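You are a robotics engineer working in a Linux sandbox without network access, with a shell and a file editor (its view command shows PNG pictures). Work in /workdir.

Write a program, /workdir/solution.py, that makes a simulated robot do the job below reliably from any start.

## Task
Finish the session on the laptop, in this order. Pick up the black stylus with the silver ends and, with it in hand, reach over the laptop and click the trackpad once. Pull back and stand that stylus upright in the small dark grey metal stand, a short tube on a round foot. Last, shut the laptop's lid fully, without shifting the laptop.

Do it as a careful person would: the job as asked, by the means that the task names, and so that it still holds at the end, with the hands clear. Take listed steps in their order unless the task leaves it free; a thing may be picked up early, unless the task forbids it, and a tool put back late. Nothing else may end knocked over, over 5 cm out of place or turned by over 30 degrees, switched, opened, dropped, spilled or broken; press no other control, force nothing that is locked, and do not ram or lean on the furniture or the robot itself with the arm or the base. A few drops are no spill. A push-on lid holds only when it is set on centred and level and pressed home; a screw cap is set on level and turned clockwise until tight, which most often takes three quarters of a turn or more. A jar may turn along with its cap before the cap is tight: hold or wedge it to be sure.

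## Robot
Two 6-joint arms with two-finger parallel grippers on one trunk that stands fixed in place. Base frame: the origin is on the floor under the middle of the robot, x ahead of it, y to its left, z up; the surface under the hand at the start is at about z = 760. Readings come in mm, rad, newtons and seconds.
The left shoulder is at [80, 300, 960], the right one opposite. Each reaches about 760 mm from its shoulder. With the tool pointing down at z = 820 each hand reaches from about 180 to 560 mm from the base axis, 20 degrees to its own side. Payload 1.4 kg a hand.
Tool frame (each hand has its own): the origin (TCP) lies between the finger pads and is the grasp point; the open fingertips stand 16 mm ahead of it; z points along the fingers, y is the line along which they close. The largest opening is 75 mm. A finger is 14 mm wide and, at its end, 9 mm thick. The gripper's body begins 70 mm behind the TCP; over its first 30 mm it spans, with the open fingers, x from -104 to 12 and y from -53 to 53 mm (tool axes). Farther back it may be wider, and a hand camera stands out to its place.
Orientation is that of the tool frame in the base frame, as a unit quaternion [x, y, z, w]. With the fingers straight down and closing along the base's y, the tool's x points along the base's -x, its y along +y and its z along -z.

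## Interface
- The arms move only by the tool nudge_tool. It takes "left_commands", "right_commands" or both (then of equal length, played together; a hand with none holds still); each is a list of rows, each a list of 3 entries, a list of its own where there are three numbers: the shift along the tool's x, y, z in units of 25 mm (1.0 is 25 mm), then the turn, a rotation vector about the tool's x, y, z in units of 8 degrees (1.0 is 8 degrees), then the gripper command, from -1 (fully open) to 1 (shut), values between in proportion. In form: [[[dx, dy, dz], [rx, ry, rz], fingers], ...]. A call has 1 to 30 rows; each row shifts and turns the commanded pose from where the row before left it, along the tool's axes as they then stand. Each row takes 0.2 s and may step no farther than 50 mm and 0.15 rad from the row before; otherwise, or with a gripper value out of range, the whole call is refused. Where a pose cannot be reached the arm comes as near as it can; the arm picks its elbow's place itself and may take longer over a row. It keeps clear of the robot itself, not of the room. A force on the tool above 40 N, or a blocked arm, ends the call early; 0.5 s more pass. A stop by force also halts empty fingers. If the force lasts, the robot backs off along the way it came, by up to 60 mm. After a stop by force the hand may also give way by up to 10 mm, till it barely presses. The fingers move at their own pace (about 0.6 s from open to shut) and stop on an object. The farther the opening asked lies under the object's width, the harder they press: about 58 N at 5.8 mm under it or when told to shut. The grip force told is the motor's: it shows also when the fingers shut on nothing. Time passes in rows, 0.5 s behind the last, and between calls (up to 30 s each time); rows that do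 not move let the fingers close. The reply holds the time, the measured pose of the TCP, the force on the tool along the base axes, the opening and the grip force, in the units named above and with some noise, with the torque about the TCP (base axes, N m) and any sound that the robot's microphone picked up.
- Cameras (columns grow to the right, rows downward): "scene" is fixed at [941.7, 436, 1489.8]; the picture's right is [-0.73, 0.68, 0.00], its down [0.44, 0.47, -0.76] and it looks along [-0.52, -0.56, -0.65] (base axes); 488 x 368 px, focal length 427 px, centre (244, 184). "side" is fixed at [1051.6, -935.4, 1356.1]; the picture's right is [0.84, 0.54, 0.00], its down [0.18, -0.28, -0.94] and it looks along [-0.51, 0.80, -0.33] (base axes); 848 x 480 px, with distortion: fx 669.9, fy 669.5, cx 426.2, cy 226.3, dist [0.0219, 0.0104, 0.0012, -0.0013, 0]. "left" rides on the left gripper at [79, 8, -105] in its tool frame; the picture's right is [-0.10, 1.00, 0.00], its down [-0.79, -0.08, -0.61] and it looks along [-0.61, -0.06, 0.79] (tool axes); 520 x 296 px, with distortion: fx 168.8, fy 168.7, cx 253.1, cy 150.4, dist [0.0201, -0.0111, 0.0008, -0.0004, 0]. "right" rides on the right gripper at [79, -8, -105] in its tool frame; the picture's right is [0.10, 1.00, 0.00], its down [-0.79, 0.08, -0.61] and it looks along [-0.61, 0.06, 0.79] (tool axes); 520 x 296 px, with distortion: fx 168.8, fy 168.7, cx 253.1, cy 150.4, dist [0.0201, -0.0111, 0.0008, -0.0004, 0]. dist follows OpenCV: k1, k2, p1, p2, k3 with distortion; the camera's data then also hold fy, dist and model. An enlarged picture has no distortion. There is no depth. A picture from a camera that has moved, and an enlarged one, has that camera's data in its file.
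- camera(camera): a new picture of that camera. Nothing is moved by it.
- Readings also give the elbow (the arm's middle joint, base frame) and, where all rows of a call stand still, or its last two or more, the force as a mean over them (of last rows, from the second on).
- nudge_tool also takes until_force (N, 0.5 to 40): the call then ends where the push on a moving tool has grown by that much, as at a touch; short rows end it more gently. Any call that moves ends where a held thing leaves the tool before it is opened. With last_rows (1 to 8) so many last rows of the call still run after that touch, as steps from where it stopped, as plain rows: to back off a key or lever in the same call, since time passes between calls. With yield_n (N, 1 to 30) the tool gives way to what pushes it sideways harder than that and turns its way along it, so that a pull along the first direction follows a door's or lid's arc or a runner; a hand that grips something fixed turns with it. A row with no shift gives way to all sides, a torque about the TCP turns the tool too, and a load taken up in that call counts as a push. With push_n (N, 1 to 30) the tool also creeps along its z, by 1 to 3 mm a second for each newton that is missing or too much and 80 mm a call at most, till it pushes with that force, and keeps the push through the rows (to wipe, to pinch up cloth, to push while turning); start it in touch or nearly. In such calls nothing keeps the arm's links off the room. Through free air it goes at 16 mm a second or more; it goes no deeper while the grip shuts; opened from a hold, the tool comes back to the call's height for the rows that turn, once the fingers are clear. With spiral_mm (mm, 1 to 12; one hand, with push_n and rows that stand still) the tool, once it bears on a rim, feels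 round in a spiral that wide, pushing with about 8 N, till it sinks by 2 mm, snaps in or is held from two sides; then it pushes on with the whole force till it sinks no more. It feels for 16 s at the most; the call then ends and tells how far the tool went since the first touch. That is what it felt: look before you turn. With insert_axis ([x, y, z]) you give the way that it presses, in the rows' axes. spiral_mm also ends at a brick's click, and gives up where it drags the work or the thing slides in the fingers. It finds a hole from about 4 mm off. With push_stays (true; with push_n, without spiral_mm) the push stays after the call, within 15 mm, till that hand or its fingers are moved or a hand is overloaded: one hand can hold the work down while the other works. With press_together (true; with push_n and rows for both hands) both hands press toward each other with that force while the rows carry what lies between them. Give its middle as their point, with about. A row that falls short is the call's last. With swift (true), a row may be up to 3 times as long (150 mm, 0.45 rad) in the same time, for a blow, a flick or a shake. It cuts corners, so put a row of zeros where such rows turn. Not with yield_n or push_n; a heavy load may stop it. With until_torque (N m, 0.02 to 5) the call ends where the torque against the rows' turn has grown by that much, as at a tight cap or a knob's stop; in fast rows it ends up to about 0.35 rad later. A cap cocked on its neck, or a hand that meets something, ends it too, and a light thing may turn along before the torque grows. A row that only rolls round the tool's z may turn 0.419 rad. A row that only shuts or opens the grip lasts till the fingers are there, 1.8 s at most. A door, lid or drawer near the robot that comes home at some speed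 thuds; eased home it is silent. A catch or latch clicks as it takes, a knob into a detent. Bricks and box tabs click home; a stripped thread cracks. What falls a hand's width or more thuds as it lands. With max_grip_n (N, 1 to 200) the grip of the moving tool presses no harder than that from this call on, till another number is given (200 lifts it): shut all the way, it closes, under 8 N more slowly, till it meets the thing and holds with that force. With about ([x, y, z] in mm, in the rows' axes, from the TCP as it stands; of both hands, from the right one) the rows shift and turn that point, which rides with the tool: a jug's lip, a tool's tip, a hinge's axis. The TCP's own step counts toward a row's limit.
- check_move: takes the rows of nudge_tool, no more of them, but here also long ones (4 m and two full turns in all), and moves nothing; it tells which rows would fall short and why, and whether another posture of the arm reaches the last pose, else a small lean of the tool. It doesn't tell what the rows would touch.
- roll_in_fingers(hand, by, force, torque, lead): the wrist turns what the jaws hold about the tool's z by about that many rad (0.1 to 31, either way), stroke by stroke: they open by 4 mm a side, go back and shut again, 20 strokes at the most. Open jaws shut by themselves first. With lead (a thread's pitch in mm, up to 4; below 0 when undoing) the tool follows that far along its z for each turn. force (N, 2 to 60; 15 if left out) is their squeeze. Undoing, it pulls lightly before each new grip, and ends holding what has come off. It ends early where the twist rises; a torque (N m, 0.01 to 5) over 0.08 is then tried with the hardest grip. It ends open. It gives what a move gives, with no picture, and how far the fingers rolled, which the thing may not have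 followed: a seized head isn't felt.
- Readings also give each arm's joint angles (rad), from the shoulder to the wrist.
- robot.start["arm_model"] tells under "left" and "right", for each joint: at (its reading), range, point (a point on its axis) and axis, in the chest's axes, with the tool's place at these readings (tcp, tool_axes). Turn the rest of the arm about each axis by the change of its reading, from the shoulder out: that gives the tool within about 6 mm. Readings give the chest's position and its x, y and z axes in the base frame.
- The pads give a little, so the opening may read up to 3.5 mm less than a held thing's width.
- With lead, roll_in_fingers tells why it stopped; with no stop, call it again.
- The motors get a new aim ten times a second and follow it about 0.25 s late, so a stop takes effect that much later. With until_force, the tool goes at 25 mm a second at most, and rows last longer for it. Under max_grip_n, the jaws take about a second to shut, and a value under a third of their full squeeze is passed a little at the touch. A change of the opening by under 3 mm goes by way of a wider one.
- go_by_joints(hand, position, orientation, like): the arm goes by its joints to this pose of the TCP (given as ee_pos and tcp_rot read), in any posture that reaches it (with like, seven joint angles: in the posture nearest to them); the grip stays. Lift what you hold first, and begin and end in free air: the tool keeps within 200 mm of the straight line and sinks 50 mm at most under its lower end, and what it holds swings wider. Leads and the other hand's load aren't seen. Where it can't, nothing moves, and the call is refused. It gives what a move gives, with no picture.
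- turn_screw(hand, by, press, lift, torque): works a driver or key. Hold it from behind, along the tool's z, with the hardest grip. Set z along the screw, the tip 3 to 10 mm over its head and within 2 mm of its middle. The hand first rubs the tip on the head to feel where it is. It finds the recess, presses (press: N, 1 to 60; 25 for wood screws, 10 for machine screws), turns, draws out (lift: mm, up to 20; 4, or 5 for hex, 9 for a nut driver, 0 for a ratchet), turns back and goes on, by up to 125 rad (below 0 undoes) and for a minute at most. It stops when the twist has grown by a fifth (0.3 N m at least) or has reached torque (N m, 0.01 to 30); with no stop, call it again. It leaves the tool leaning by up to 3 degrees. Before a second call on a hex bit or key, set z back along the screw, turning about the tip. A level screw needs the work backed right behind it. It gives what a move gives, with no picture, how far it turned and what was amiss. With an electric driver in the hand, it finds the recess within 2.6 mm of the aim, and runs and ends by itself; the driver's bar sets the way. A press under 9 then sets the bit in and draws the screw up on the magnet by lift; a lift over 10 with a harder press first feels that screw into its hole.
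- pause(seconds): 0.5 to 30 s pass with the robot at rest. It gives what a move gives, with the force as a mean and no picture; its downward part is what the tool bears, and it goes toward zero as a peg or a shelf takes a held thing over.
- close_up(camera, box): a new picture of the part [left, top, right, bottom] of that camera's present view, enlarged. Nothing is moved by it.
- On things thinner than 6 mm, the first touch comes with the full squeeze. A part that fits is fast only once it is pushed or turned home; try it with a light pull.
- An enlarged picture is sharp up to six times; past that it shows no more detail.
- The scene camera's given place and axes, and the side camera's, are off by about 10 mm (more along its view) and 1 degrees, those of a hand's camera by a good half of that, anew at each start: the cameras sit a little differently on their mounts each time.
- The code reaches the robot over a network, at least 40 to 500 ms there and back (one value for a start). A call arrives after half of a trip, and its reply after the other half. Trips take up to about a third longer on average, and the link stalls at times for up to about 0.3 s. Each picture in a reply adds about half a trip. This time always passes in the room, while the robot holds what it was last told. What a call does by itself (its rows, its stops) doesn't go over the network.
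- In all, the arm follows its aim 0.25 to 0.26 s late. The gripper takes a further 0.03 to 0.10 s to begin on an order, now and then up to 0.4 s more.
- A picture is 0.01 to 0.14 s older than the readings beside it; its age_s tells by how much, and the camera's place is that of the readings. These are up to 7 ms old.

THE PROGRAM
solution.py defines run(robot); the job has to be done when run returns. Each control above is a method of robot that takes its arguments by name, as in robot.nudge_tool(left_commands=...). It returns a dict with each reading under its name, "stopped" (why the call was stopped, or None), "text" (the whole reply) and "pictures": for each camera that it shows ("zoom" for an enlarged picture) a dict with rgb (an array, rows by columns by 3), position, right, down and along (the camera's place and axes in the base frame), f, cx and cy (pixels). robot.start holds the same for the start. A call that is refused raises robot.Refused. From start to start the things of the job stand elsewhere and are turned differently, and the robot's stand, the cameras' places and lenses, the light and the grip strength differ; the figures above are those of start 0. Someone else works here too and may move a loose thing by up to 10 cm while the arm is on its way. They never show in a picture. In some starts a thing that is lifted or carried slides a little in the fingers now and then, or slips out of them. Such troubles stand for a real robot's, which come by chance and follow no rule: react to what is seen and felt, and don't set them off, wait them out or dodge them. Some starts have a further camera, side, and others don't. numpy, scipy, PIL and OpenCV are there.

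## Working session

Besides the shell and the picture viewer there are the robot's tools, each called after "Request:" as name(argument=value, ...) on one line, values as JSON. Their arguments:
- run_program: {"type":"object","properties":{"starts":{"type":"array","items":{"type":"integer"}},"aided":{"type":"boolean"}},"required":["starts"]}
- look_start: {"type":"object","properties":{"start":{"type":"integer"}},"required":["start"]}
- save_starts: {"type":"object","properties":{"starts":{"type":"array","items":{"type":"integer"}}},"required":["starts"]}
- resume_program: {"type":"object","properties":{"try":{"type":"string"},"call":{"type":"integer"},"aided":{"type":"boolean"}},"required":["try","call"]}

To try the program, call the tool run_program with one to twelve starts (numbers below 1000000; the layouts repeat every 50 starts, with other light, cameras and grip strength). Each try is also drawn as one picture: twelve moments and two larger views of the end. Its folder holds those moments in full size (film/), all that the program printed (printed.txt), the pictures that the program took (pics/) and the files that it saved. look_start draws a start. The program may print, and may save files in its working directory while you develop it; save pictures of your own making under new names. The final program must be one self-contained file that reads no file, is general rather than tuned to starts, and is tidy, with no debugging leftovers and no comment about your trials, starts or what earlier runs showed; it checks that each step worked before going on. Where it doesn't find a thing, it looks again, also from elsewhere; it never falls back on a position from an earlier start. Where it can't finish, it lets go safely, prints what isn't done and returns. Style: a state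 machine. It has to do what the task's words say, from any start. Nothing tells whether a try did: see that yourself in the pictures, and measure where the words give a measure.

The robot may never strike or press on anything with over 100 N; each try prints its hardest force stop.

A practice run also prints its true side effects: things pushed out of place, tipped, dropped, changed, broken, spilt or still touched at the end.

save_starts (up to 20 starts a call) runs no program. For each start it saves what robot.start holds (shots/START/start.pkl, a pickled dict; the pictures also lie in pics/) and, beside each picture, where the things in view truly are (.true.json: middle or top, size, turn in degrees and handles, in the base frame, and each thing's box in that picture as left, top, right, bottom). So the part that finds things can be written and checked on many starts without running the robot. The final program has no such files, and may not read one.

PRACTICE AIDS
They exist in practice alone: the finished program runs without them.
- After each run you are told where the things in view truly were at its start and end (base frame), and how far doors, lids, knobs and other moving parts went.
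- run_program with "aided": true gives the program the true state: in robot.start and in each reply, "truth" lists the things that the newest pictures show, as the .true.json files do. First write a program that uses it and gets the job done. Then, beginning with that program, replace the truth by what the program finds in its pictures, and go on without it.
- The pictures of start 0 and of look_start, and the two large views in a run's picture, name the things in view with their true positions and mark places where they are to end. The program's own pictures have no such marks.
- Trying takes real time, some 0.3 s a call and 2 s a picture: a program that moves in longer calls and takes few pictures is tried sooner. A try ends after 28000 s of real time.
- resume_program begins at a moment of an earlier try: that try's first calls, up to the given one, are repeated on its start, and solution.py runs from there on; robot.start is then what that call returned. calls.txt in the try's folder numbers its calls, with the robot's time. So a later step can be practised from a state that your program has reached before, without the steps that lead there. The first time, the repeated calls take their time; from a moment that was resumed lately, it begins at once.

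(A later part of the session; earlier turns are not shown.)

Request:
run_program(starts=[7,8,9,10,11,13,14,15], aided=true)

```text
start 7: the program ran to its end; ended at 223 s after 114 calls; force stops 0; side effects: none; picture: runs/015_start7/film.png
truly, at the start (base frame, mm): stylus middle [430.0, 179.0, 765.0], turned -5.0 degrees; trackpad middle [385.0, -50.0, 768.0], slid to -0.0 (shut 0.0, open 1.0); stylus stand top [626.0, 243.0, 768.0], turned -77.0 degrees; laptop lid middle [577.0, -50.0, 880.0], turned to 95.7 degrees (shut 0.0, open 105.0); right arrow key middle [442.0, -179.0, 771.0], slid to -0.0 (shut 0.0, open 1.0); down arrow key middle [442.0, -160.0, 771.0], slid to -0.0 (shut 0.0, open 1.0); memory card middle [512.0, -208.0, 769.0], turned 0.0 degrees; right shift key middle [466.0, -167.0, 771.0], slid to -0.0 (shut 0.0, open 1.0); up arrow key middle [451.0, -160.0, 771.0], slid to -0.0 (shut 0.0, open 1.0); enter key middle [485.0, -171.0, 772.0], slid to -0.0 (shut 0.0, open 1.0); backslash key middle [504.0, -179.0, 772.0], slid to -0.0 (shut 0.0, open 1.0); left arrow key middle [442.0, -140.0, 771.0], slid to -0.0 (shut 0.0, open 1.0); flash drive middle [539.0, -211.0, 769.0], turned 0.0 degrees; right bracket key middle [504.0, -160.0, 772.0], slid to -0.0 (shut 0.0, open 1.0); backspace key middle [524.0, -174.0, 773.0], slid to -0.0 (shut 0.0, open 1.0); quote key middle [485.0, -145.0, 772.0], slid to -0.0 (shut 0.0, open 1.0)
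truly, at the end (base frame, mm): stylus middle [624.0, 243.0, 829.0], turned -139.0 degrees; trackpad middle [385.0, -50.0, 768.0], slid to -0.0 (shut 0.0, open 1.0); stylus stand top [626.0, 243.0, 768.0], turned -77.0 degrees; laptop lid middle [448.0, -50.0, 774.0], turned to -0.0 degrees (shut 0.0, open 105.0); memory card middle [511.0, -208.0, 769.0], turned 0.0 degrees; right ctrl key middle [447.0, -121.0, 771.0], slid to -0.0 (shut 0.0, open 1.0); flash drive middle [538.0, -211.0, 769.0], turned 0.0 degrees; computer mouse middle [575.0, -410.0, 779.0], turned 6.0 degrees; full stop key middle [466.0, -117.0, 771.0], slid to -0.0 (shut 0.0, open 1.0); menu key middle [447.0, -102.0, 771.0], slid to -0.0 (shut 0.0, open 1.0); comma key middle [466.0, -98.0, 771.0], slid to -0.0 (shut 0.0, open 1.0); right alt key middle [447.0, -83.0, 771.0], slid to -0.0 (shut 0.0, open 1.0); left ctrl key middle [447.0, 74.0, 771.0], slid to -0.0 (shut 0.0, open 1.0); letter m key middle [466.0, -79.0, 771.0], slid to -0.0 (shut 0.0, open 1.0); left shift key middle [466.0, 67.0, 771.0], slid to -0.0 (shut 0.0, open 1.0); caps lock key middle [485.0, 71.0, 772.0], slid to -0.0 (shut 0.0, open 1.0)
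truly, parts that move: trackpad slides from 0 (shut) to 1 (open) mm: -0 at the start, -0 to 0.6 on the way, -0 at the end; laptop lid turns from 0 (shut) to 105 (open) degrees: 95.7 at the start, -0 to 95.7 on the way, -0 at the end; right arrow key slides from 0 (shut) to 1 (open) mm: -0 at the start, -0 to -0 on the way, -0 at the end; down arrow key slides from 0 (shut) to 1 (open) mm: -0 at the start, -0 to -0 on the way, -0 at the end; right shift key slides from 0 (shut) to 1 (open) mm: -0 at the start, -0 to -0 on the way, -0 at the end; up arrow key slides from 0 (shut) to 1 (open) mm: -0 at the start, -0 to -0 on the way, -0 at the end; enter key slides from 0 (shut) to 1 (open) mm: -0 at the start, -0 to -0 on the way, -0 at the end; backslash key slides from 0 (shut) to 1 (open) mm: -0 at the start, -0 to -0 on the way, -0 at the end
Done.

start 8: the program ran to its end; ended at 163 s after 85 calls; force stops 0; side effects: none; picture: runs/015_start8/film.png
truly, at the start (base frame, mm): stylus middle [321.0, 193.0, 765.0], turned 28.0 degrees; trackpad middle [435.0, -150.0, 768.0], slid to -0.0 (shut 0.0, open 1.0); stylus stand top [556.0, 243.0, 768.0], turned -82.0 degrees; laptop lid middle [627.0, -150.0, 880.0], turned to 95.7 degrees (shut 0.0, open 105.0); right arrow key middle [492.0, -279.0, 771.0], slid to -0.0 (shut 0.0, open 1.0); down arrow key middle [492.0, -260.0, 771.0], slid to -0.0 (shut 0.0, open 1.0); up arrow key middle [501.0, -260.0, 771.0], slid to -0.0 (shut 0.0, open 1.0); left arrow key middle [492.0, -240.0, 771.0], slid to -0.0 (shut 0.0, open 1.0); right shift key middle [516.0, -267.0, 771.0], slid to -0.0 (shut 0.0, open 1.0); right ctrl key middle [497.0, -221.0, 771.0], slid to -0.0 (shut 0.0, open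 1.0); slash key middle [516.0, -236.0, 771.0], slid to -0.0 (shut 0.0, open 1.0); enter key middle [535.0, -271.0, 772.0], slid to -0.0 (shut 0.0, open 1.0); menu key middle [497.0, -202.0, 771.0], slid to -0.0 (shut 0.0, open 1.0); full stop key middle [516.0, -217.0, 771.0], slid to -0.0 (shut 0.0, open 1.0); quote key middle [535.0, -245.0, 772.0], slid to -0.0 (shut 0.0, open 1.0); right alt key middle [497.0, -183.0, 771.0], slid to -0.0 (shut 0.0, open 1.0)
truly, at the end (base frame, mm): stylus middle [555.0, 243.0, 829.0], turned -126.0 degrees; trackpad middle [435.0, -150.0, 768.0], slid to -0.0 (shut 0.0, open 1.0); stylus stand top [556.0, 243.0, 768.0], turned -82.0 degrees; laptop lid middle [498.0, -150.0, 774.0], turned to -0.0 degrees (shut 0.0, open 105.0); menu key middle [497.0, -202.0, 771.0], slid to -0.0 (shut 0.0, open 1.0); right alt key middle [497.0, -183.0, 771.0], slid to -0.0 (shut 0.0, open 1.0); memory card middle [561.0, -308.0, 769.0], turned 0.0 degrees; stylus stand middle [556.0, 243.0, 785.0], turned -82.0 degrees; letter m key middle [516.0, -179.0, 771.0], slid to -0.0 (shut 0.0, open 1.0); letter n key middle [516.0, -160.0, 771.0], slid to -0.0 (shut 0.0, open 1.0); laptop middle [500.0, -150.0, 767.0], turned -90.0 degrees; flash drive middle [588.0, -311.0, 769.0], turned 0.0 degrees; space bar middle [497.0, -126.0, 771.0], slid to -0.0 (shut 0.0, open 1.0); letter b key middle [516.0, -140.0, 771.0], slid to -0.0 (shut 0.0, open 1.0); letter i key middle [554.0, -183.0, 772.0], slid to -0.0 (shut 0.0, open 1.0); letter u key middle [554.0, -164.0, 772.0], slid to -0.0 (shut 0.0, open 1.0)
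truly, parts that move: trackpad slides from 0 (shut) to 1 (open) mm: -0 at the start, -0 to 0.6 on the way, -0 at the end; laptop lid turns from 0 (shut) to 105 (open) degrees: 95.7 at the start, -0 to 95.7 on the way, -0 at the end; right arrow key slides from 0 (shut) to 1 (open) mm: -0 at the start, -0 to -0 on the way, -0 at the end; down arrow key slides from 0 (shut) to 1 (open) mm: -0 at the start, -0 to -0 on the way, -0 at the end; up arrow key slides from 0 (shut) to 1 (open) mm: -0 at the start, -0 to -0 on the way, -0 at the end; left arrow key slides from 0 (shut) to 1 (open) mm: -0 at the start, -0 to -0 on the way, -0 at the end; right shift key slides from 0 (shut) to 1 (open) mm: -0 at the start, -0 to -0 on the way, -0 at the end; right ctrl key slides from 0 (shut) to 1 (open) mm: -0 at the start, -0 to -0 on the way, -0 at the end
Done.

start 9: the program ran to its end; ended at 193 s after 113 calls; force stops 0; side effects: none; picture: runs/015_start9/film.png
truly, at the start (base frame, mm): stylus middle [408.0, 200.0, 765.0], turned -173.0 degrees; trackpad middle [435.0, -50.0, 768.0], slid to -0.0 (shut 0.0, open 1.0); stylus stand top [590.0, 345.0, 768.0], turned -13.0 degrees; laptop lid middle [627.0, -50.0, 880.0], turned to 95.7 degrees (shut 0.0, open 105.0); right shift key middle [516.0, -167.0, 771.0], slid to -0.0 (shut 0.0, open 1.0); left arrow key middle [492.0, -140.0, 771.0], slid to -0.0 (shut 0.0, open 1.0); enter key middle [535.0, -171.0, 772.0], slid to -0.0 (shut 0.0, open 1.0); memory card middle [562.0, -208.0, 769.0], turned 0.0 degrees; stylus stand middle [590.0, 345.0, 785.0], turned -13.0 degrees; backslash key middle [554.0, -179.0, 772.0], slid to -0.0 (shut 0.0, open 1.0); slash key middle [516.0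, -136.0, 771.0], slid to -0.0 (shut 0.0, open 1.0); right ctrl key middle [497.0, -121.0, 771.0], slid to -0.0 (shut 0.0, open 1.0); quote key middle [535.0, -145.0, 772.0], slid to -0.0 (shut 0.0, open 1.0); right bracket key middle [554.0, -160.0, 772.0], slid to -0.0 (shut 0.0, open 1.0); backspace key middle [574.0, -174.0, 773.0], slid to -0.0 (shut 0.0, open 1.0); full stop key middle [516.0, -117.0, 771.0], slid to -0.0 (shut 0.0, open 1.0)
truly, at the end (base frame, mm): stylus middle [590.0, 350.0, 829.0], turned 73.0 degrees; trackpad middle [435.0, -50.0, 768.0], slid to -0.0 (shut 0.0, open 1.0); stylus stand top [590.0, 345.0, 768.0], turned -13.0 degrees; laptop lid middle [498.0, -50.0, 774.0], turned to -0.0 degrees (shut 0.0, open 105.0); right shift key middle [516.0, -167.0, 771.0], slid to -0.0 (shut 0.0, open 1.0); stylus stand middle [590.0, 345.0, 785.0], turned -13.0 degrees; enter key middle [535.0, -171.0, 772.0], slid to -0.0 (shut 0.0, open 1.0); memory card middle [561.0, -208.0, 769.0], turned 0.0 degrees; right ctrl key middle [497.0, -121.0, 771.0], slid to -0.0 (shut 0.0, open 1.0); slash key middle [516.0, -136.0, 771.0], slid to -0.0 (shut 0.0, open 1.0); backslash key middle [554.0, -179.0, 772.0], slid to -0.0 (shut 0.0, open 1.0); quote key middle [535.0, -145.0, 772.0], slid to -0.0 (shut 0.0, open 1.0); right bracket key middle [554.0, -160.0, 772.0], slid to -0.0 (shut 0.0, open 1.0); menu key middle [497.0, -102.0, 771.0], slid to -0.0 (shut 0.0, open 1.0); full stop key middle [516.0, -117.0, 771.0], slid to -0.0 (shut 0.0, open 1.0); flash drive middle [588.0, -211.0, 769.0], turned 0.0 degrees
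truly, parts that move: trackpad slides from 0 (shut) to 1 (open) mm: -0 at the start, -0 to 0.6 on the way, -0 at the end; laptop lid turns from 0 (shut) to 105 (open) degrees: 95.7 at the start, -0 to 95.7 on the way, -0 at the end; right shift key slides from 0 (shut) to 1 (open) mm: -0 at the start, -0 to -0 on the way, -0 at the end; left arrow key slides from 0 (shut) to 1 (open) mm: -0 at the start, -0 to -0 on the way, -0 at the end; enter key slides from 0 (shut) to 1 (open) mm: -0 at the start, -0 to -0 on the way, -0 at the end; backslash key slides from 0 (shut) to 1 (open) mm: -0 at the start, -0 to -0 on the way, -0 at the end; slash key slides from 0 (shut) to 1 (open) mm: -0 at the start, -0 to -0 on the way, -0 at the end; right ctrl key slides from 0 (shut) to 1 (open) mm: -0 at the start, -0 to -0 on the way, -0 at the end
Done.

start 10: the program ran to its end; ended at 211 s after 115 calls; force stops 0; side effects: none; picture: runs/015_start10/film.png
truly, at the start (base frame, mm): stylus middle [487.0, 108.0, 765.0], turned -6.0 degrees; trackpad middle [485.0, -100.0, 768.0], slid to -0.0 (shut 0.0, open 1.0); stylus stand top [621.0, 312.0, 768.0], turned -136.0 degrees; laptop lid middle [677.0, -100.0, 880.0], turned to 95.7 degrees (shut 0.0, open 105.0); right arrow key middle [542.0, -229.0, 771.0], slid to -0.0 (shut 0.0, open 1.0); right shift key middle [566.0, -217.0, 771.0], slid to -0.0 (shut 0.0, open 1.0); right ctrl key middle [547.0, -171.0, 771.0], slid to -0.0 (shut 0.0, open 1.0); enter key middle [585.0, -221.0, 772.0], slid to -0.0 (shut 0.0, open 1.0); slash key middle [566.0, -186.0, 771.0], slid to -0.0 (shut 0.0, open 1.0); menu key middle [547.0, -152.0, 771.0], slid to -0.0 (shut 0.0, open 1.0); quote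 key middle [585.0, -195.0, 772.0], slid to -0.0 (shut 0.0, open 1.0); full stop key middle [566.0, -167.0, 771.0], slid to -0.0 (shut 0.0, open 1.0); backslash key middle [604.0, -229.0, 772.0], slid to -0.0 (shut 0.0, open 1.0); memory card middle [612.0, -258.0, 769.0], turned 0.0 degrees; stylus stand middle [621.0, 312.0, 785.0], turned -136.0 degrees; right alt key middle [547.0, -133.0, 771.0], slid to -0.0 (shut 0.0, open 1.0)
truly, at the end (base frame, mm): stylus middle [623.0, 312.0, 829.0], turned -45.0 degrees; trackpad middle [485.0, -100.0, 768.0], slid to -0.0 (shut 0.0, open 1.0); stylus stand top [622.0, 312.0, 768.0], turned -136.0 degrees; laptop lid middle [548.0, -100.0, 774.0], turned to -0.0 degrees (shut 0.0, open 105.0); right shift key middle [566.0, -217.0, 771.0], slid to -0.0 (shut 0.0, open 1.0); stylus stand middle [622.0, 312.0, 785.0], turned -136.0 degrees; memory card middle [611.0, -258.0, 769.0], turned 0.0 degrees; flash drive middle [638.0, -261.0, 769.0], turned 0.0 degrees; laptop middle [550.0, -100.0, 767.0], turned -90.0 degrees; space bar middle [547.0, -76.0, 771.0], slid to -0.0 (shut 0.0, open 1.0)
truly, parts that move: trackpad slides from 0 (shut) to 1 (open) mm: -0 at the start, -0 to 0.6 on the way, -0 at the end; laptop lid turns from 0 (shut) to 105 (open) degrees: 95.7 at the start, -0 to 95.7 on the way, -0 at the end; right arrow key slides from 0 (shut) to 1 (open) mm: -0 at the start, -0 to -0 on the way, -0 at the end; right shift key slides from 0 (shut) to 1 (open) mm: -0 at the start, -0 to -0 on the way, -0 at the end; right ctrl key slides from 0 (shut) to 1 (open) mm: -0 at the start, -0 to -0 on the way, -0 at the end; enter key slides from 0 (shut) to 1 (open) mm: -0 at the start, -0 to -0 on the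 way, -0 at the end; slash key slides from 0 (shut) to 1 (open) mm: -0 at the start, -0 to -0 on the way, -0 at the end; menu key slides from 0 (shut) to 1 (open) mm: -0 at the start, -0 to -0 on the way, -0 at the end
Done.

start 11: the program ran to its end; ended at 155 s after 89 calls; force stops 0; side effects: none; picture: runs/015_start11/film.png
truly, at the start (base frame, mm): stylus middle [382.0, 254.0, 765.0], turned 93.0 degrees; trackpad middle [435.0, -100.0, 768.0], slid to -0.0 (shut 0.0, open 1.0); stylus stand top [535.0, 271.0, 768.0], turned -111.0 degrees; laptop lid middle [627.0, -100.0, 880.0], turned to 95.7 degrees (shut 0.0, open 105.0); right arrow key middle [492.0, -229.0, 771.0], slid to -0.0 (shut 0.0, open 1.0); down arrow key middle [492.0, -210.0, 771.0], slid to -0.0 (shut 0.0, open 1.0); up arrow key middle [501.0, -210.0, 771.0], slid to -0.0 (shut 0.0, open 1.0); left arrow key middle [492.0, -190.0, 771.0], slid to -0.0 (shut 0.0, open 1.0); right shift key middle [516.0, -217.0, 771.0], slid to -0.0 (shut 0.0, open 1.0); stylus stand middle [535.0, 271.0, 785.0], turned -111.0 degrees; enter key middle [535.0, -221.0, 772.0], slid to -0.0 (shut 0.0, open 1.0); right ctrl key middle [497.0, -171.0, 771.0], slid to -0.0 (shut 0.0, open 1.0); slash key middle [516.0, -186.0, 771.0], slid to -0.0 (shut 0.0, open 1.0); quote key middle [535.0, -195.0, 772.0], slid to -0.0 (shut 0.0, open 1.0); memory card middle [562.0, -258.0, 769.0], turned 0.0 degrees; backslash key middle [554.0, -229.0, 772.0], slid to -0.0 (shut 0.0, open 1.0)
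truly, at the end (base frame, mm): stylus middle [537.0, 271.0, 829.0], turned -37.0 degrees; trackpad middle [435.0, -100.0, 768.0], slid to -0.0 (shut 0.0, open 1.0); stylus stand top [535.0, 271.0, 768.0], turned -111.0 degrees; laptop lid middle [498.0, -100.0, 774.0], turned to -0.0 degrees (shut 0.0, open 105.0); stylus stand middle [535.0, 271.0, 785.0], turned -111.0 degrees; right shift key middle [516.0, -217.0, 771.0], slid to -0.0 (shut 0.0, open 1.0); right ctrl key middle [497.0, -171.0, 771.0], slid to -0.0 (shut 0.0, open 1.0); slash key middle [516.0, -186.0, 771.0], slid to -0.0 (shut 0.0, open 1.0); menu key middle [497.0, -152.0, 771.0], slid to -0.0 (shut 0.0, open 1.0); memory card middle [561.0, -258.0, 769.0], turned 0.0 degrees; full stop key middle [516.0, -167.0, 771.0], slid to -0.0 (shut 0.0, open 1.0); right alt key middle [497.0, -133.0, 771.0], slid to -0.0 (shut 0.0, open 1.0); comma key middle [516.0, -148.0, 771.0], slid to -0.0 (shut 0.0, open 1.0); letter l key middle [535.0, -157.0, 772.0], slid to -0.0 (shut 0.0, open 1.0); flash drive middle [588.0, -261.0, 769.0], turned 0.0 degrees; letter m key middle [516.0, -129.0, 771.0], slid to -0.0 (shut 0.0, open 1.0)
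truly, parts that move: trackpad slides from 0 (shut) to 1 (open) mm: -0 at the start, -0 to 0.6 on the way, -0 at the end; laptop lid turns from 0 (shut) to 105 (open) degrees: 95.7 at the start, -0 to 95.7 on the way, -0 at the end; right arrow key slides from 0 (shut) to 1 (open) mm: -0 at the start, -0 to -0 on the way, -0 at the end; down arrow key slides from 0 (shut) to 1 (open) mm: -0 at the start, -0 to -0 on the way, -0 at the end; up arrow key slides from 0 (shut) to 1 (open) mm: -0 at the start, -0 to -0 on the way, -0 at the end; left arrow key slides from 0 (shut) to 1 (open) mm: -0 at the start, -0 to -0 on the way, -0 at the end; right shift key slides from 0 (shut) to 1 (open) mm: -0 at the start, -0 to -0 on the way, -0 at the end; enter key slides from 0 (shut) to 1 (open) mm: -0 at the start, -0 to -0 on the way, -0 at the end
Done.

start 13: the program ran to its end; ended at 457 s after 254 calls; force stops 0; side effects: none; picture: runs/015_start13/film.png
truly, at the start (base frame, mm): stylus middle [372.0, 170.0, 765.0], turned 130.0 degrees; trackpad middle [435.0, -150.0, 768.0], slid to -0.0 (shut 0.0, open 1.0); stylus stand top [460.0, 159.0, 768.0], turned 161.0 degrees; laptop lid middle [627.0, -150.0, 880.0], turned to 95.7 degrees (shut 0.0, open 105.0); right arrow key middle [492.0, -279.0, 771.0], slid to -0.0 (shut 0.0, open 1.0); down arrow key middle [492.0, -260.0, 771.0], slid to -0.0 (shut 0.0, open 1.0); up arrow key middle [501.0, -260.0, 771.0], slid to -0.0 (shut 0.0, open 1.0); left arrow key middle [492.0, -240.0, 771.0], slid to -0.0 (shut 0.0, open 1.0); right shift key middle [516.0, -267.0, 771.0], slid to -0.0 (shut 0.0, open 1.0); right ctrl key middle [497.0, -221.0, 771.0], slid to -0.0 (shut 0.0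, open 1.0); slash key middle [516.0, -236.0, 771.0], slid to -0.0 (shut 0.0, open 1.0); enter key middle [535.0, -271.0, 772.0], slid to -0.0 (shut 0.0, open 1.0); menu key middle [497.0, -202.0, 771.0], slid to -0.0 (shut 0.0, open 1.0); full stop key middle [516.0, -217.0, 771.0], slid to -0.0 (shut 0.0, open 1.0); quote key middle [535.0, -245.0, 772.0], slid to -0.0 (shut 0.0, open 1.0); stylus stand middle [460.0, 159.0, 785.0], turned 161.0 degrees
truly, at the end (base frame, mm): stylus middle [517.0, 294.0, 764.0], turned -89.0 degrees; trackpad middle [435.0, -150.0, 768.0], slid to -0.0 (shut 0.0, open 1.0); stylus stand top [470.0, 154.0, 768.0], turned 162.0 degrees; laptop lid middle [627.0, -150.0, 880.0], turned to 95.7 degrees (shut 0.0, open 105.0); right arrow key middle [492.0, -279.0, 771.0], slid to -0.0 (shut 0.0, open 1.0); down arrow key middle [492.0, -260.0, 771.0], slid to -0.0 (shut 0.0, open 1.0); up arrow key middle [501.0, -260.0, 771.0], slid to -0.0 (shut 0.0, open 1.0); left arrow key middle [492.0, -240.0, 771.0], slid to -0.0 (shut 0.0, open 1.0); right shift key middle [516.0, -267.0, 771.0], slid to -0.0 (shut 0.0, open 1.0); right ctrl key middle [497.0, -221.0, 771.0], slid to -0.0 (shut 0.0, open 1.0); slash key middle [516.0, -236.0, 771.0], slid to -0.0 (shut 0.0, open 1.0); menu key middle [497.0, -202.0, 771.0], slid to -0.0 (shut 0.0, open 1.0); enter key middle [535.0, -271.0, 772.0], slid to -0.0 (shut 0.0, open 1.0); full stop key middle [516.0, -217.0, 771.0], slid to -0.0 (shut 0.0, open 1.0); quote key middle [535.0, -245.0, 772.0], slid to -0.0 (shut 0.0, open 1.0); right alt key middle [497.0, -183.0, 771.0], slid to -0.0 (shut 0.0, open 1.0)
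truly, parts that move: trackpad slides from 0 (shut) to 1 (open) mm: -0 at the start, -0 to 0.6 on the way, -0 at the end; laptop lid turns from 0 (shut) to 105 (open) degrees: 95.7 at the start, 95.7 to 95.7 on the way, 95.7 at the end; right arrow key slides from 0 (shut) to 1 (open) mm: -0 at the start, -0 to -0 on the way, -0 at the end; down arrow key slides from 0 (shut) to 1 (open) mm: -0 at the start, -0 to -0 on the way, -0 at the end; up arrow key slides from 0 (shut) to 1 (open) mm: -0 at the start, -0 to -0 on the way, -0 at the end; left arrow key slides from 0 (shut) to 1 (open) mm: -0 at the start, -0 to -0 on the way, -0 at the end; right shift key slides from 0 (shut) to 1 (open) mm: -0 at the start, -0 to -0 on the way, -0 at the end; right ctrl key slides from 0 (shut) to 1 (open) mm: -0 at the start, -0 to -0 on the way, -0 at the end
stow: the stylus does not go in
stow: the stylus is not between the fingers
check_standing: the stylus is not seen standing in the stand
stow: the stand is not where it was
stow: the stand is not where it was
stow: the stand is not where it was
stow: the stand is not where it was
stow: the stand is not where it was
stow: the stand is not where it was
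Not done: the stylus is not in its stand; the lid is not shut

start 14: the program ran to its end; ended at 499 s after 312 calls; force stops 0; side effects: none; picture: runs/015_start14/film.png
truly, at the start (base frame, mm): stylus middle [280.0, 237.0, 765.0], turned 88.0 degrees; trackpad middle [385.0, -100.0, 768.0], slid to -0.0 (shut 0.0, open 1.0); stylus stand top [524.0, 197.0, 768.0], turned -162.0 degrees; laptop lid middle [577.0, -100.0, 880.0], turned to 95.7 degrees (shut 0.0, open 105.0); right arrow key middle [442.0, -229.0, 771.0], slid to -0.0 (shut 0.0, open 1.0); down arrow key middle [442.0, -210.0, 771.0], slid to -0.0 (shut 0.0, open 1.0); up arrow key middle [451.0, -210.0, 771.0], slid to -0.0 (shut 0.0, open 1.0); right shift key middle [466.0, -217.0, 771.0], slid to -0.0 (shut 0.0, open 1.0); enter key middle [485.0, -221.0, 772.0], slid to -0.0 (shut 0.0, open 1.0); left arrow key middle [442.0, -190.0, 771.0], slid to -0.0 (shut 0.0, open 1.0); memory card middle [512.0, -258.0, 769.0], turned 0.0 degrees; backslash key middle [504.0, -229.0, 772.0], slid to -0.0 (shut 0.0, open 1.0); slash key middle [466.0, -186.0, 771.0], slid to -0.0 (shut 0.0, open 1.0); quote key middle [485.0, -195.0, 772.0], slid to -0.0 (shut 0.0, open 1.0); right ctrl key middle [447.0, -171.0, 771.0], slid to -0.0 (shut 0.0, open 1.0); right bracket key middle [504.0, -210.0, 772.0], slid to -0.0 (shut 0.0, open 1.0)
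truly, at the end (base frame, mm): stylus middle [546.0, 189.0, 829.0], turned 122.0 degrees; trackpad middle [385.0, -100.0, 768.0], slid to -0.0 (shut 0.0, open 1.0); stylus stand top [548.0, 184.0, 768.0], turned -163.0 degrees; laptop lid middle [448.0, -100.0, 774.0], turned to -0.0 degrees (shut 0.0, open 105.0); right ctrl key middle [447.0, -171.0, 771.0], slid to -0.0 (shut 0.0, open 1.0); memory card middle [511.0, -258.0, 769.0], turned 0.0 degrees; backslash key middle [504.0, -229.0, 772.0], slid to -0.0 (shut 0.0, open 1.0); menu key middle [447.0, -152.0, 771.0], slid to -0.0 (shut 0.0, open 1.0); right bracket key middle [504.0, -210.0, 772.0], slid to -0.0 (shut 0.0, open 1.0); semicolon key middle [485.0, -176.0, 772.0], slid to -0.0 (shut 0.0, open 1.0); backspace key middle [523.0, -224.0, 773.0], slid to -0.0 (shut 0.0, open 1.0); left bracket key middle [504.0, -190.0, 772.0], slid to -0.0 (shut 0.0, open 1.0); flash drive middle [538.0, -261.0, 769.0], turned 0.0 degrees; right alt key middle [447.0, -133.0, 771.0], slid to -0.0 (shut 0.0, open 1.0); letter l key middle [485.0, -157.0, 772.0], slid to -0.0 (shut 0.0, open 1.0); equals key middle [523.0, -200.0, 773.0], slid to -0.0 (shut 0.0, open 1.0)
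truly, parts that move: trackpad slides from 0 (shut) to 1 (open) mm: -0 at the start, -0 to -0 on the way, -0 at the end; laptop lid turns from 0 (shut) to 105 (open) degrees: 95.7 at the start, -0 to 95.7 on the way, -0 at the end; right arrow key slides from 0 (shut) to 1 (open) mm: -0 at the start, -0 to -0 on the way, -0 at the end; down arrow key slides from 0 (shut) to 1 (open) mm: -0 at the start, -0 to -0 on the way, -0 at the end; up arrow key slides from 0 (shut) to 1 (open) mm: -0 at the start, -0 to -0 on the way, -0 at the end; right shift key slides from 0 (shut) to 1 (open) mm: -0 at the start, -0 to -0 on the way, -0 at the end; enter key slides from 0 (shut) to 1 (open) mm: -0 at the start, -0 to -0 on the way, -0 at the end; left arrow key slides from 0 (shut) to 1 (open) mm: -0 at the start, -0 to -0 on the way, -0 at the end
search: the stylus or its stand is not to be seen
search: the stylus or its stand is not to be seen
search: the stylus or its stand is not to be seen
search: the stylus or its stand is not to be seen
stow: the stylus does not go in
stow: the stylus does not go in
stow: the stylus does not go in
stow: the stylus does not go in
Done.

start 15: the program ran to its end; ended at 283 s after 152 calls; force stops 0; side effects: none; picture: runs/015_start15/film.png
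truly, at the start (base frame, mm): stylus middle [553.0, 297.0, 765.0], turned -161.0 degrees; trackpad middle [435.0, -50.0, 768.0], slid to -0.0 (shut 0.0, open 1.0); stylus stand top [527.0, 175.0, 768.0], turned -112.0 degrees; laptop lid middle [627.0, -50.0, 880.0], turned to 95.7 degrees (shut 0.0, open 105.0); down arrow key middle [492.0, -160.0, 771.0], slid to -0.0 (shut 0.0, open 1.0); right shift key middle [516.0, -167.0, 771.0], slid to -0.0 (shut 0.0, open 1.0); left arrow key middle [492.0, -140.0, 771.0], slid to -0.0 (shut 0.0, open 1.0); enter key middle [535.0, -171.0, 772.0], slid to -0.0 (shut 0.0, open 1.0); memory card middle [562.0, -208.0, 769.0], turned 0.0 degrees; slash key middle [516.0, -136.0, 771.0], slid to -0.0 (shut 0.0, open 1.0); right ctrl key middle [497.0, -121.0, 771.0], slid to -0.0 (shut 0.0, open 1.0); backspace key middle [574.0, -174.0, 773.0], slid to -0.0 (shut 0.0, open 1.0); full stop key middle [516.0, -117.0, 771.0], slid to -0.0 (shut 0.0, open 1.0); menu key middle [497.0, -102.0, 771.0], slid to -0.0 (shut 0.0, open 1.0); comma key middle [516.0, -98.0, 771.0], slid to -0.0 (shut 0.0, open 1.0); letter l key middle [535.0, -107.0, 772.0], slid to -0.0 (shut 0.0, open 1.0)
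truly, at the end (base frame, mm): stylus middle [527.0, 175.0, 829.0], turned -96.0 degrees; trackpad middle [435.0, -50.0, 768.0], slid to -0.0 (shut 0.0, open 1.0); stylus stand top [527.0, 175.0, 768.0], turned -112.0 degrees; laptop lid middle [498.0, -50.0, 774.0], turned to -0.0 degrees (shut 0.0, open 105.0); right shift key middle [516.0, -167.0, 771.0], slid to -0.0 (shut 0.0, open 1.0); left arrow key middle [492.0, -140.0, 771.0], slid to -0.0 (shut 0.0, open 1.0); enter key middle [535.0, -171.0, 772.0], slid to -0.0 (shut 0.0, open 1.0); memory card middle [561.0, -208.0, 769.0], turned 0.0 degrees; right ctrl key middle [497.0, -121.0, 771.0], slid to -0.0 (shut 0.0, open 1.0); slash key middle [516.0, -136.0, 771.0], slid to -0.0 (shut 0.0, open 1.0); stylus stand middle [527.0, 175.0, 785.0], turned -112.0 degrees; quote key middle [535.0, -145.0, 772.0], slid to -0.0 (shut 0.0, open 1.0); menu key middle [497.0, -102.0, 771.0], slid to -0.0 (shut 0.0, open 1.0); full stop key middle [516.0, -117.0, 771.0], slid to -0.0 (shut 0.0, open 1.0); flash drive middle [588.0, -211.0, 769.0], turned 0.0 degrees; semicolon key middle [535.0, -126.0, 772.0], slid to -0.0 (shut 0.0, open 1.0)
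truly, parts that move: trackpad slides from 0 (shut) to 1 (open) mm: -0 at the start, -0 to 0.6 on the way, -0 at the end; laptop lid turns from 0 (shut) to 105 (open) degrees: 95.7 at the start, -0 to 95.7 on the way, -0 at the end; down arrow key slides from 0 (shut) to 1 (open) mm: -0 at the start, -0 to -0 on the way, -0 at the end; right shift key slides from 0 (shut) to 1 (open) mm: -0 at the start, -0 to -0 on the way, -0 at the end; left arrow key slides from 0 (shut) to 1 (open) mm: -0 at the start, -0 to -0 on the way, -0 at the end; enter key slides from 0 (shut) to 1 (open) mm: -0 at the start, -0 to -0 on the way, -0 at the end; slash key slides from 0 (shut) to 1 (open) mm: -0 at the start, -0 to -0 on the way, -0 at the end; right ctrl key slides from 0 (shut) to 1 (open) mm: -0 at the start, -0 to -0 on the way, -0 at the end
stow: the stand is not where it was
Done.
```

```bash
cd /workdir && grep -vE ' (settle|down|ways) ' runs/015_start14/trace.txt | cut -c1-190 | head -75
```

```text
0 p-1 == prepare t=0
1 p0 mount 0.91 1.00 [76.7 -8.5 -104.0]
3 p1 mount 0.98 1.00 [76.4 5.3 -107.8]
5 p1 == locate_laptop t=8
8 p3 laptop err [12.8 -11.1 31.7] rot [-3.3 -0.9 1.3] 0.98 0.95 95.91
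8 p3 laptop err [4.7 13.1 0.0] rot [0.0 0.0 1.4] [-0.0 0.2 0.2 1.5 2.5 1.9]
11 p5 laptop err [2.1 12.1 -3.9] rot [0.5 0.1 1.0] 0.97 0.78 95.93
11 p5 laptop err [-1.2 7.2 0.0] rot [0.0 0.0 0.5] [-0.0 0.1 0.2 1.5 1.9 2.5]
11 p5 == search t=14
14 p7 stand None None
15 p8 stylus None None
16 p9 stylus None None
17 p10 stylus None None
20 p12 stand err [-4.6 7.0 4.4] rot [0.1 1.0 0.0] 0.92
21 p13 stylus None None
22 p14 stylus None None
23 p15 stylus None None
26 p17 stylus None None
27 p18 stylus None None
28 p19 stylus None None
31 p21 stylus None None
34 p23 stylus None None
35 p24 stylus None None
36 p25 stylus None None
39 p27 stylus None None
40 p28 stylus None None
41 p29 stylus None None
41 p29 == recover t=52
41 p29 == search t=52
44 p31 stylus None None
45 p32 stylus None None
46 p33 stylus None None
49 p35 stylus None None
50 p36 stylus None None
51 p37 stylus None None
54 p39 stylus None None
55 p40 stylus None None
56 p41 stylus None None
59 p43 stylus None None
60 p44 stylus None None
61 p45 stylus None None
64 p47 stylus None None
65 p48 stylus None None
66 p49 stylus None None
69 p51 stylus None None
70 p52 stylus None None
71 p53 stylus None None
71 p53 == recover t=90
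71 p53 == search t=90
74 p55 stylus None None
75 p56 stylus None None
76 p57 stylus None None
79 p59 stylus None None
80 p60 stylus None None
81 p61 stylus None None
84 p63 stylus None None
85 p64 stylus None None
86 p65 stylus None None
89 p67 stylus None None
90 p68 stylus None None
91 p69 stylus None None
94 p71 stylus None None
95 p72 stylus None None
96 p73 stylus None None
99 p75 stylus None None
100 p76 stylus None None
101 p77 stylus None None
101 p77 == recover t=128
101 p77 == search t=128
104 p79 stylus None None
105 p80 stylus None None
106 p81 stylus None None
109 p83 stylus None None
110 p84 stylus None None
111 p85 stylus None None
```

```bash
cd /workdir && grep -vE ' (settle|down) ' runs/015_start14/trace.txt | awk '$1>128' | grep -v 'None None' | cut -c1-200 | head -70; grep ways runs/015_start14/trace.txt | awk '{printf "%s:%s/%s/%s ", $2,$4,$5,$6}' | cut -c1-900; cat dev/sheet.py dev/held_view.py dev/search_test.py
```

```text
129 p99 ways 0.28 0.27 1.00
130 p100 ways 0.21 0.17 1.00
130 p100 == recover t=162
130 p100 == search t=162
133 p102 ways 0.22 0.22 1.00
134 p103 ways 0.27 0.32 1.00
135 p104 ways 0.22 0.22 1.00
138 p106 ways 0.37 0.45 1.00
139 p107 ways 0.33 0.34 1.00
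140 p108 ways 0.22 0.25 1.00
143 p110 ways 0.29 0.22 1.00
144 p111 ways 0.22 0.22 1.00
145 p112 ways 0.16 0.21 1.00
148 p114 ways 0.29 0.32 1.00
149 p115 ways 0.25 0.23 1.00
150 p116 ways 0.41 0.36 0.43
153 p118 ways 0.81 0.41 1.00
153 p118 stylus [278.5 243.5 759.6] err [-1.5 6.5 -5.4] yaw 1.13 tilt 0.50 0.81
153 p118 == pick_up t=191
156 p119 ways 0.98 0.63 1.00
156 p119 stylus [273.3 245.4 761.7] err [-6.7 8.4 -3.3] yaw 0.80 tilt 0.10 0.98
159 p120 ways 0.97 0.51 0.91
159 p120 stylus [271.7 245.1 760.7] err [-8.3 8.1 -4.3] yaw 0.97 tilt -0.95 0.97
168 p121 held tip [58.4 1.5 41.7] lean 24.60 err [-8.2 7.2 0.2] open 8.00 1.00 1.00 0.17
168 p121 == click t=220
171 p122 held tip [58.6 1.4 40.8] lean 23.73 err [-6.4 3.2 7.7] open 7.90 0.81 1.00 0.22
172 p123 laptop err [-5.8 3.7 7.6] rot [-0.7 0.1 0.7] 0.98
174 p123 tip [383.2 -98.3 776.4] tip [381.2 -98.4 793.2] true [388.9 -100.1 785.0] F [0.1 0.8 2.0] pad -0.00 dq [0.0 0.0 0.0 0.0 0.0 0.0]
175 p123    TEXT None heard: click
175 p123 press 0.00 tip [382.5 -99.7 777.5] true [389.9 -101.9 769.0] F [-1.2 1.6 3.3] pad -0.00 dq [0.1 0.1 -0.0 0.2 0.0 0.2]
177 p123 == stow t=243
179 p124 held tip [58.6 1.4 40.9] lean 23.87 err [-7.0 5.8 5.7] open 7.90 1.00 1.00 0.22
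180 p125 stand err [-6.7 9.3 7.3] rot [0.0 0.2 0.0] 0.96
183 p126 held tip [58.7 1.4 40.8] lean 23.79 err [-6.9 3.9 5.1] open 7.90 1.00 1.00 0.22
184 p127 stand err [-7.8 6.1 6.8] rot [-0.3 0.0 0.0] 0.92 0.53
184 p127 miss [0.5 5.4 12.3] true [0.0 7.0 22.0] axis [-0.0 -0.0 57.3] stand [524.0 197.0 810.0] F [-0.1 -0.4 2.7]
188 p128 held tip [58.7 1.4 40.9] lean 23.79 err [-7.3 3.7 4.7] open 7.90 1.00 1.00 0.22
189 p129 stand err [-7.9 5.7 6.8] rot [-0.3 0.1 0.0] 0.91 0.51
189 p129 miss [0.7 -0.2 0.9] true [-1.1 1.9 11.0] axis [1.0 0.1 57.3] stand [524.0 197.0 810.0] F [0.3 0.8 1.8]
190 p130 cross scene depth err 0.25 cos 0.81 0.67 0.71
191 p131 cross side depth err 0.25 cos -0.93 0.85 1.00
192 p131 lag [-1.3 -1.3 0.8] true [-2.1 -0.2 -4.0] axis [1.0 0.2 57.3] stand [524.0 197.0 810.0] F [-0.3 0.6 2.5]
193 p131 lag [-0.7 -1.7 -0.3] true [-2.1 -0.2 -12.0] axis [1.0 0.2 57.3] stand [524.0 197.0 810.0] F [-0.5 0.1 2.8]
194 p131 lag [3.0 -2.6 4.3] true [-2.1 -0.0 -16.0] axis [2.0 0.0 57.3] stand [526.0 196.0 810.0] F [-1.0 1.3 4.3]
195 p131 lag [8.6 -4.1 12.1] true [-4.2 1.3 -15.9] axis [3.0 -0.3 57.2] stand [531.0 194.0 810.0] F [-0.3 1.1 4.1]
195 p131 == recover t=278
196 p131 == stow t=280
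198 p132 held tip [58.7 1.4 40.8] lean 23.76 err [-6.1 6.6 6.1] open 7.90 1.00 1.00 0.22
199 p133 stand err [-6.6 9.5 8.2] rot [-0.0 0.3 0.0] 0.96
202 p134 held tip [58.7 1.4 40.8] lean 23.69 err [-6.8 3.4 5.2] open 7.90 1.00 1.00 0.22
203 p135 stand err [-7.8 5.3 7.1] rot [-0.2 0.1 0.0] 0.92 0.50
203 p135 miss [3.9 5.3 12.1] true [2.1 6.4 22.0] axis [0.8 0.5 57.3] stand [530.0 194.0 810.0] F [-0.1 0.5 3.1]
207 p136 held tip [58.7 1.4 40.8] lean 23.70 err [-7.1 4.0 6.1] open 7.90 1.00 1.00 0.22
208 p137 stand err [-7.4 6.0 7.2] rot [-0.2 0.2 -0.0] 0.91 0.47
208 p137 miss [1.3 -1.5 -0.1] true [-0.0 1.3 9.0] axis [1.0 -0.3 57.3] stand [530.0 194.0 810.0] F [1.9 -0.5 2.0]
210 p138 held tip [58.7 1.4 40.8] lean 23.69 err [-7.1 3.9 5.3] open 7.90 1.00 1.00 0.22
211 p139 stand err [-7.3 5.9 7.1] rot [-0.3 0.2 -0.0] 0.90 0.49
211 p139 miss [0.1 -0.9 0.3] true [0.0 1.0 10.0] axis [-0.0 -0.0 57.3] stand [530.0 194.0 810.0] F [1.2 0.0 2.7]
212 p140 cross scene depth err 0.37 cos 0.81 0.82 0.97
213 p141 cross side depth err 0.44 cos -0.94 0.85 1.00
214 p141 lag [-1.5 -1.6 -1.0] true [-2.0 0.3 -5.0] axis [0.9 -0.3 57.3] stand [530.0 194.0 810.0] F [-1.1 0.7 3.7]
215 p141 lag [-1.2 -1.6 -1.4] true [-2.0 0.4 -14.0] axis [0.9 -0.4 57.3] stand [530.0 194.0 810.0] F [-0.1 0.1 2.5]
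216 p141 lag [2.1 -2.7 4.1] true [-2.0 1.6 -16.0] axis [1.9 -0.6 57.3] stand [532.0 193.0 810.0] F [-0.7 0.6 2.9]
217 p141 lag [8.9 -3.0 11.8] true [-5.1 3.0 -15.9] axis [3.9 -1.0 57.2] stand [538.0 191.0 810.0] F [-0.7 -0.1 4.7]
217 p141 == recover t=316
218 p141 == stow t=318
220 p142 held tip [58.7 1.4 40.7] lean 23.62 err [-6.4 5.7 5.3] open 7.90 1.00 1.00 0.22
221 p143 stand err [-7.7 9.3 7.2] rot [-0.0 0.4 0.0] 0.94
225 p144 held tip [58.8 1.4 40.6] lean 23.56 err [-7.3 5.1 5.3] open 7.90 1.00 1.00 0.22
226 p145 stand err [-8.1 7.3 6.8] rot [-0.2 0.0 0.0] 0.93 0.54
p8:0.39/0.42/1.00 p9:0.28/0.28/1.00 p10:0.32/0.09/0.74 p13:0.25/0.28/1.00 p14:0.35/0.29/1.00 p15:0.22/0.22/1.00 p17:0.22/0.19/1.00 p18:0.18/0.17/1.00 p19:0.22/0.22/1.00 p21:0.28/0.33/1.00 p23:0.53/0.36/1.00 p24:0.33/0.26/1.00 p25:0.26/0.33/1.00 p27:0.28/0.30/1.00 p28:0.22/0.22/1.00 p29:0.12/0.17/1.00 p31:0.26/0.30/1.00 p32:0.28/0.29/1.00 p33:0.24/0.23/1.00 p35:0.39/0.37/1.00 p36:0.21/0.16/1.00 p37:0.30/0.19/0.78 p39:0.29/0.22/1.00 p40:0.23/0.21/1.00 p41:0.19/0.24/1.00 p43:0.19/0.33/1.00 p44:0.43/0.29/0.49 p45:0.28/0.24/1.00 p47:0.56/0.35/1.00 p48:0.33/0.26/1.00 p49:0.27/0.18/1.00 p51:0.29/0.30/1.00 p52:0.30/0.27/1.00 p53:0.19/0.17/1.00 p55:0.26/0.29/1.00 p56:0.25/0.29/1.00 p57:0.22/0.22/1.00 p59:0.36/0.35/1.00 p60:0.27/0.26/1.00 p61:0.28/0.25/1.00 p63:0.24/0.22/1.00 p64:0.23/0.22/1.00 p65:0.15/0.29/1.00 p67:0.21/0.32/1.00 p68:0.50/0.37/0.54 p69:0.29/0.30/1.00 p71:0.52/0.35/1.00 p72:0.33/
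import sys
from common import *
run=sorted(glob.glob('/workdir/runs/*'+sys.argv[1]+'*'))[-1]
L=pickle.load(open(run+'/log.pkl','rb'));idx=[int(a) for a in sys.argv[2:]]
n=min(4,len(idx)) if len(idx)!=6 else 3
save('a.png',grid([label(cv2.resize(L[i]['pic']['rgb'],(440,250),interpolation=cv2.INTER_AREA),f"{i} {L[i]['state']}") for i in idx],n))
import sys
from common import *
tiles=grid
from lib import *
def draw(fit,s=1.0):
    view,seen,found,normals,miss,strength=fit.dev
    im=np.ascontiguousarray(np.clip(view.rgb,0,255).astype(np.uint8)); im=cv2.resize(im,None,fx=s,fy=s,interpolation=cv2.INTER_CUBIC)
    for p,n,m,st,ok in zip(found,normals,miss,strength,seen):
        if not ok: continue
        cv2.circle(im,tuple(np.round((p-.5)*s*16).astype(int).tolist()),24,(0,255,0) if st>.5 else (255,0,0),-1,cv2.LINE_AA,4)
        cv2.circle(im,tuple(np.round((p+m*n-.5)*s*16).astype(int).tolist()),14,(255,255,0),-1,cv2.LINE_AA,4)
    return im
def getlog(r): return pickle.load(open(sorted(glob.glob(f'/workdir/runs/*{r}'))[-1]+'/log.pkl','rb'))
def viewof(l,mask=True):
    class A(Arm):
        def __init__(s): s.mount=l['mount'];s.opening=l['open']
        pose=l['T']
    v=A().view_of(l['pic'],mask)
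    if l['held'] is not None and mask: v.hide(stylus_box(l['T']@l['held'],STYLUS_RADIUS+1.5))
    return v
def deskof(l):
    d=Desk();vars(d).update(l['desk']);return d
def tru(l):
    t=l['truth'];sd=t.get('stylus stand',{});return t.get('stylus'),np.array([*sd.get('top',sd.get('centre',[0,0]))[:2],760.])
import sys,time
from held_view import *
import lib
np.set_printoptions(precision=2,suppress=True,linewidth=200)
B=lib.best_apart
def spy(places,scores,floor,apart,count):
    c=B(places,scores,floor,apart,count);spy.s=[(places[i],scores[i]) for i in B(places,scores,0,apart,5)];return c
lib.best_apart=spy
for r in sorted(glob.glob('/workdir/runs/'+sys.argv[1])):
    L=pickle.load(open(r+'/log.pkl','rb'));n=0;st,t=tru(L[len(L)//2])
    for i,l in enumerate(L):
        if l['state']=='search' and l['pic']['f']<200 and n<4:
            n+=1;d=deskof(l);d.stand=None;places=grid((200,830),(-300,600),2.5,TABLE);places=places[d.distance(places)>5];view=viewof(l)
            t0=time.time();stand_guesses(view,places);a=' '.join(('*' if np.linalg.norm(p-t)<35 else '')+'%.2f'%s for p,s in spy.s);t1=time.time()
            spy.s=[];stylus_guesses(view,places);c=np.array(tru(L[i])[0]['centre']);b=' '.join(('*' if np.linalg.norm(p-c)<40 else '')+'%.2f'%s for p,s in spy.s)
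            print(r[-11:],i,'stand',a,'| stylus',b,'| %.1fs %.1fs'%(t1-t0,time.time()-t1))
```

```bash
cd /workdir && grep -vE ' (settle|down|ways|mount|laptop) ' runs/015_start13/trace.txt | grep -v 'None None' | sed 's/ axis .* stand / st /; s/ F \[.*//' | cut -c1-130 | head -78
```

```text
0 p-1 == prepare t=0
5 p1 == locate_laptop t=8
11 p5 == search t=13
14 p7 stylus [377.3 162.5 755.9] err [5.3 -7.5 -9.1] yaw -1.45 tilt 0.09 0.79
17 p9 stand err [1.1 -7.3 3.2] rot [0.5 0.7 -0.0] 0.95
17 p9 == pick_up t=21
20 p10 stylus [374.4 160.9 762.1] err [2.4 -9.1 -2.9] yaw -1.76 tilt 1.54 0.73
23 p11 stylus [374.2 161.0 762.8] err [2.2 -9.0 -2.2] yaw -1.80 tilt 1.62 0.60
32 p11 == lay_down t=49
43 p11 == pick_up t=71
46 p12 stylus [378.5 175.9 762.5] err [-4.5 -9.1 -2.5] yaw -1.84 tilt -0.79 0.90
49 p13 stylus [378.4 175.7 760.3] err [-4.6 -9.3 -4.7] yaw -1.85 tilt -1.38 0.99
58 p14 held tip [57.3 2.3 39.8] lean 23.49 err [-3.1 -8.4 -0.3] open 8.00 1.00 1.00 0.19
58 p14 == click t=100
60 p15 held tip [56.4 2.8 41.0] lean 24.79 err [-5.1 -9.7 8.2] open 7.70 0.89 1.00 0.24
62 p16 tip [436.0 -161.1 776.1] tip [436.9 -162.1 796.5] true [442.0 -151.0 788.0]
63 p16 press 0.00 tip [435.8 -161.6 777.2] true [440.3 -150.2 769.0]
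64 p16    TEXT None heard: click
65 p16 press 4.50 tip [434.4 -162.2 774.2] true [440.3 -150.2 768.0]
67 p16 == stow t=126
69 p17 held tip [51.9 3.8 47.2] lean 32.27 err [-4.5 -5.3 2.4] open 7.20 0.91 1.00 0.39
70 p18 stand err [-0.4 -5.1 2.4] rot [0.6 0.1 0.0] 0.96
73 p19 held tip [51.6 3.9 48.1] lean 32.52 err [-4.5 -8.9 4.2] open 7.20 1.00 1.00 0.34
74 p20 stand err [-0.1 -7.7 4.6] rot [0.2 0.1 -0.0] 0.86 0.51
74 p20 miss [2.4 3.2 10.6] true [6.0 4.4 19.0] st [460.0 159.0 810.0]
76 p21 held tip [51.7 4.0 47.9] lean 32.55 err [-4.9 -7.9 4.6] open 7.20 1.00 1.00 0.35
77 p22 stand err [-0.3 -7.6 5.1] rot [0.1 -0.3 0.0] 0.92 0.49
77 p22 miss [-0.5 0.5 0.5] true [2.9 1.1 9.0] st [460.0 159.0 810.0]
78 p23 cross scene depth err -2.26 cos -0.71 0.45 0.79
79 p24 cross side depth err -2.67 cos 0.72 0.80 0.99
80 p24 lag [3.8 -3.2 4.6] true [4.0 -1.0 0.0] st [463.0 158.0 810.0]
81 p24 lag [11.3 -6.6 12.3] true [1.1 -0.5 -1.0] st [471.0 155.0 810.0]
81 p24 == recover t=147
82 p24 == stow t=149
84 p25 held tip [51.8 4.1 47.8] lean 32.37 err [-3.5 -5.7 4.1] open 7.20 1.00 1.00 0.35
85 p26 stand err [-0.1 -5.5 3.6] rot [0.6 0.2 0.0] 0.96
89 p27 held tip [50.5 5.0 48.8] lean 34.03 err [-5.5 -7.4 4.8] open 7.40 0.91 1.00 0.41
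90 p28 stand err [-0.2 -7.5 4.8] rot [0.2 0.1 -0.0] 0.88 0.57
90 p28 miss [0.8 0.8 9.1] true [4.0 1.0 17.0] st [470.0 154.0 810.0]
92 p28 == recover t=168
94 p28 == check_standing t=172
97 p29 standing 0.17 1.00 [-3.9 -2.6 5.4] [-3.1 -1.7 127.4]
99 p30 standing 0.02 1.00 [-2.8 -4.2 10.0] [-2.7 -4.3 132.0]
101 p31 standing 0.06 1.00 [-1.4 -2.2 5.0] [-2.0 -2.6 127.0]
103 p32 standing 0.04 1.00 [-2.6 -3.6 4.6] [-2.6 -4.0 126.6]
105 p32 == recover t=188
105 p32 == search t=188
108 p34 stand err [0.5 -8.5 3.1] rot [0.5 0.6 -0.0] 0.95
109 p35 stylus [538.4 165.6 757.9] err [9.4 -15.4 -6.1] yaw 178.67 tilt -0.05 0.89
109 p35 == pick_up t=190
112 p36 stylus [530.4 165.0 759.6] err [1.4 -16.0 -4.4] yaw 178.84 tilt -0.50 0.74
115 p37 stylus [530.3 163.8 759.8] err [1.3 -17.2 -4.2] yaw 179.09 tilt -0.92 0.65
123 p37 == lay_down t=217
134 p37 == pick_up t=236
137 p38 stylus [516.8 294.4 760.7] err [-2.2 -5.6 -3.3] yaw 178.59 tilt 0.04 1.00
140 p39 stylus [516.7 294.7 760.6] err [-2.3 -5.3 -3.4] yaw 178.47 tilt -1.09 1.00
149 p40 held tip [58.5 -1.0 39.7] lean 22.84 err [-3.1 -6.8 1.8] open 8.00 1.00 1.00 0.19
149 p40 == stow t=263
151 p41 held tip [58.6 -0.9 39.3] lean 22.54 err [0.7 -5.6 3.3] open 7.90 1.00 1.00 0.23
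152 p42 stand err [-0.3 -6.6 3.9] rot [0.7 0.0 0.0] 0.96
156 p43 held tip [58.6 -0.8 39.3] lean 22.51 err [-0.2 -6.3 3.2] open 7.90 1.00 1.00 0.23
157 p44 stand err [-0.6 -7.3 5.2] rot [0.1 -0.1 0.0] 0.92 0.35
157 p44 miss [0.1 1.2 7.9] true [0.0 0.0 18.0] st [470.0 154.0 810.0]
160 p45 held tip [58.6 -0.8 39.3] lean 22.54 err [-0.5 -6.7 3.4] open 7.90 1.00 1.00 0.23
161 p46 stand err [-1.1 -7.6 5.1] rot [0.2 0.1 0.0] 0.92 0.34
161 p46 == recover t=288
162 p46 == search t=291
169 p50 stand err [-2.3 -5.3 1.6] rot [0.8 0.5 -0.0] 0.94
169 p50 == stow t=301
171 p51 held tip [58.6 -0.8 39.3] lean 22.58 err [0.6 -4.7 3.8] open 7.90 1.00 1.00 0.23
172 p52 stand err [-0.7 -7.7 5.0] rot [0.3 0.2 0.0] 0.94
176 p53 held tip [58.6 -0.8 39.3] lean 22.50 err [-0.3 -6.2 4.0] open 7.90 1.00 1.00 0.23
177 p54 stand err [-1.0 -7.3 5.4] rot [0.1 -0.1 -0.0] 0.95 0.26
177 p54 == recover t=316
178 p54 == search t=319
185 p58 stand err [-0.9 -4.5 1.0] rot [0.8 0.5 -0.0] 0.94
185 p58 == stow t=329
187 p59 held tip [58.7 -0.8 39.3] lean 22.53 err [0.6 -4.1 3.6] open 7.90 1.00 1.00 0.23
```

```bash
cd /workdir/dev && python3 sheet.py 015_start14 6 11 20 22 23 123 129 132 && ls ../runs/015_start14/film | head -20
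```

```text
00_0s.png
01_22s.png
02_45s.png
03_70s.png
04_97s.png
05_123s.png
06_164s.png
07_206s.png
08_263s.png
09_327s.png
10_404s.png
11_499s.png
```

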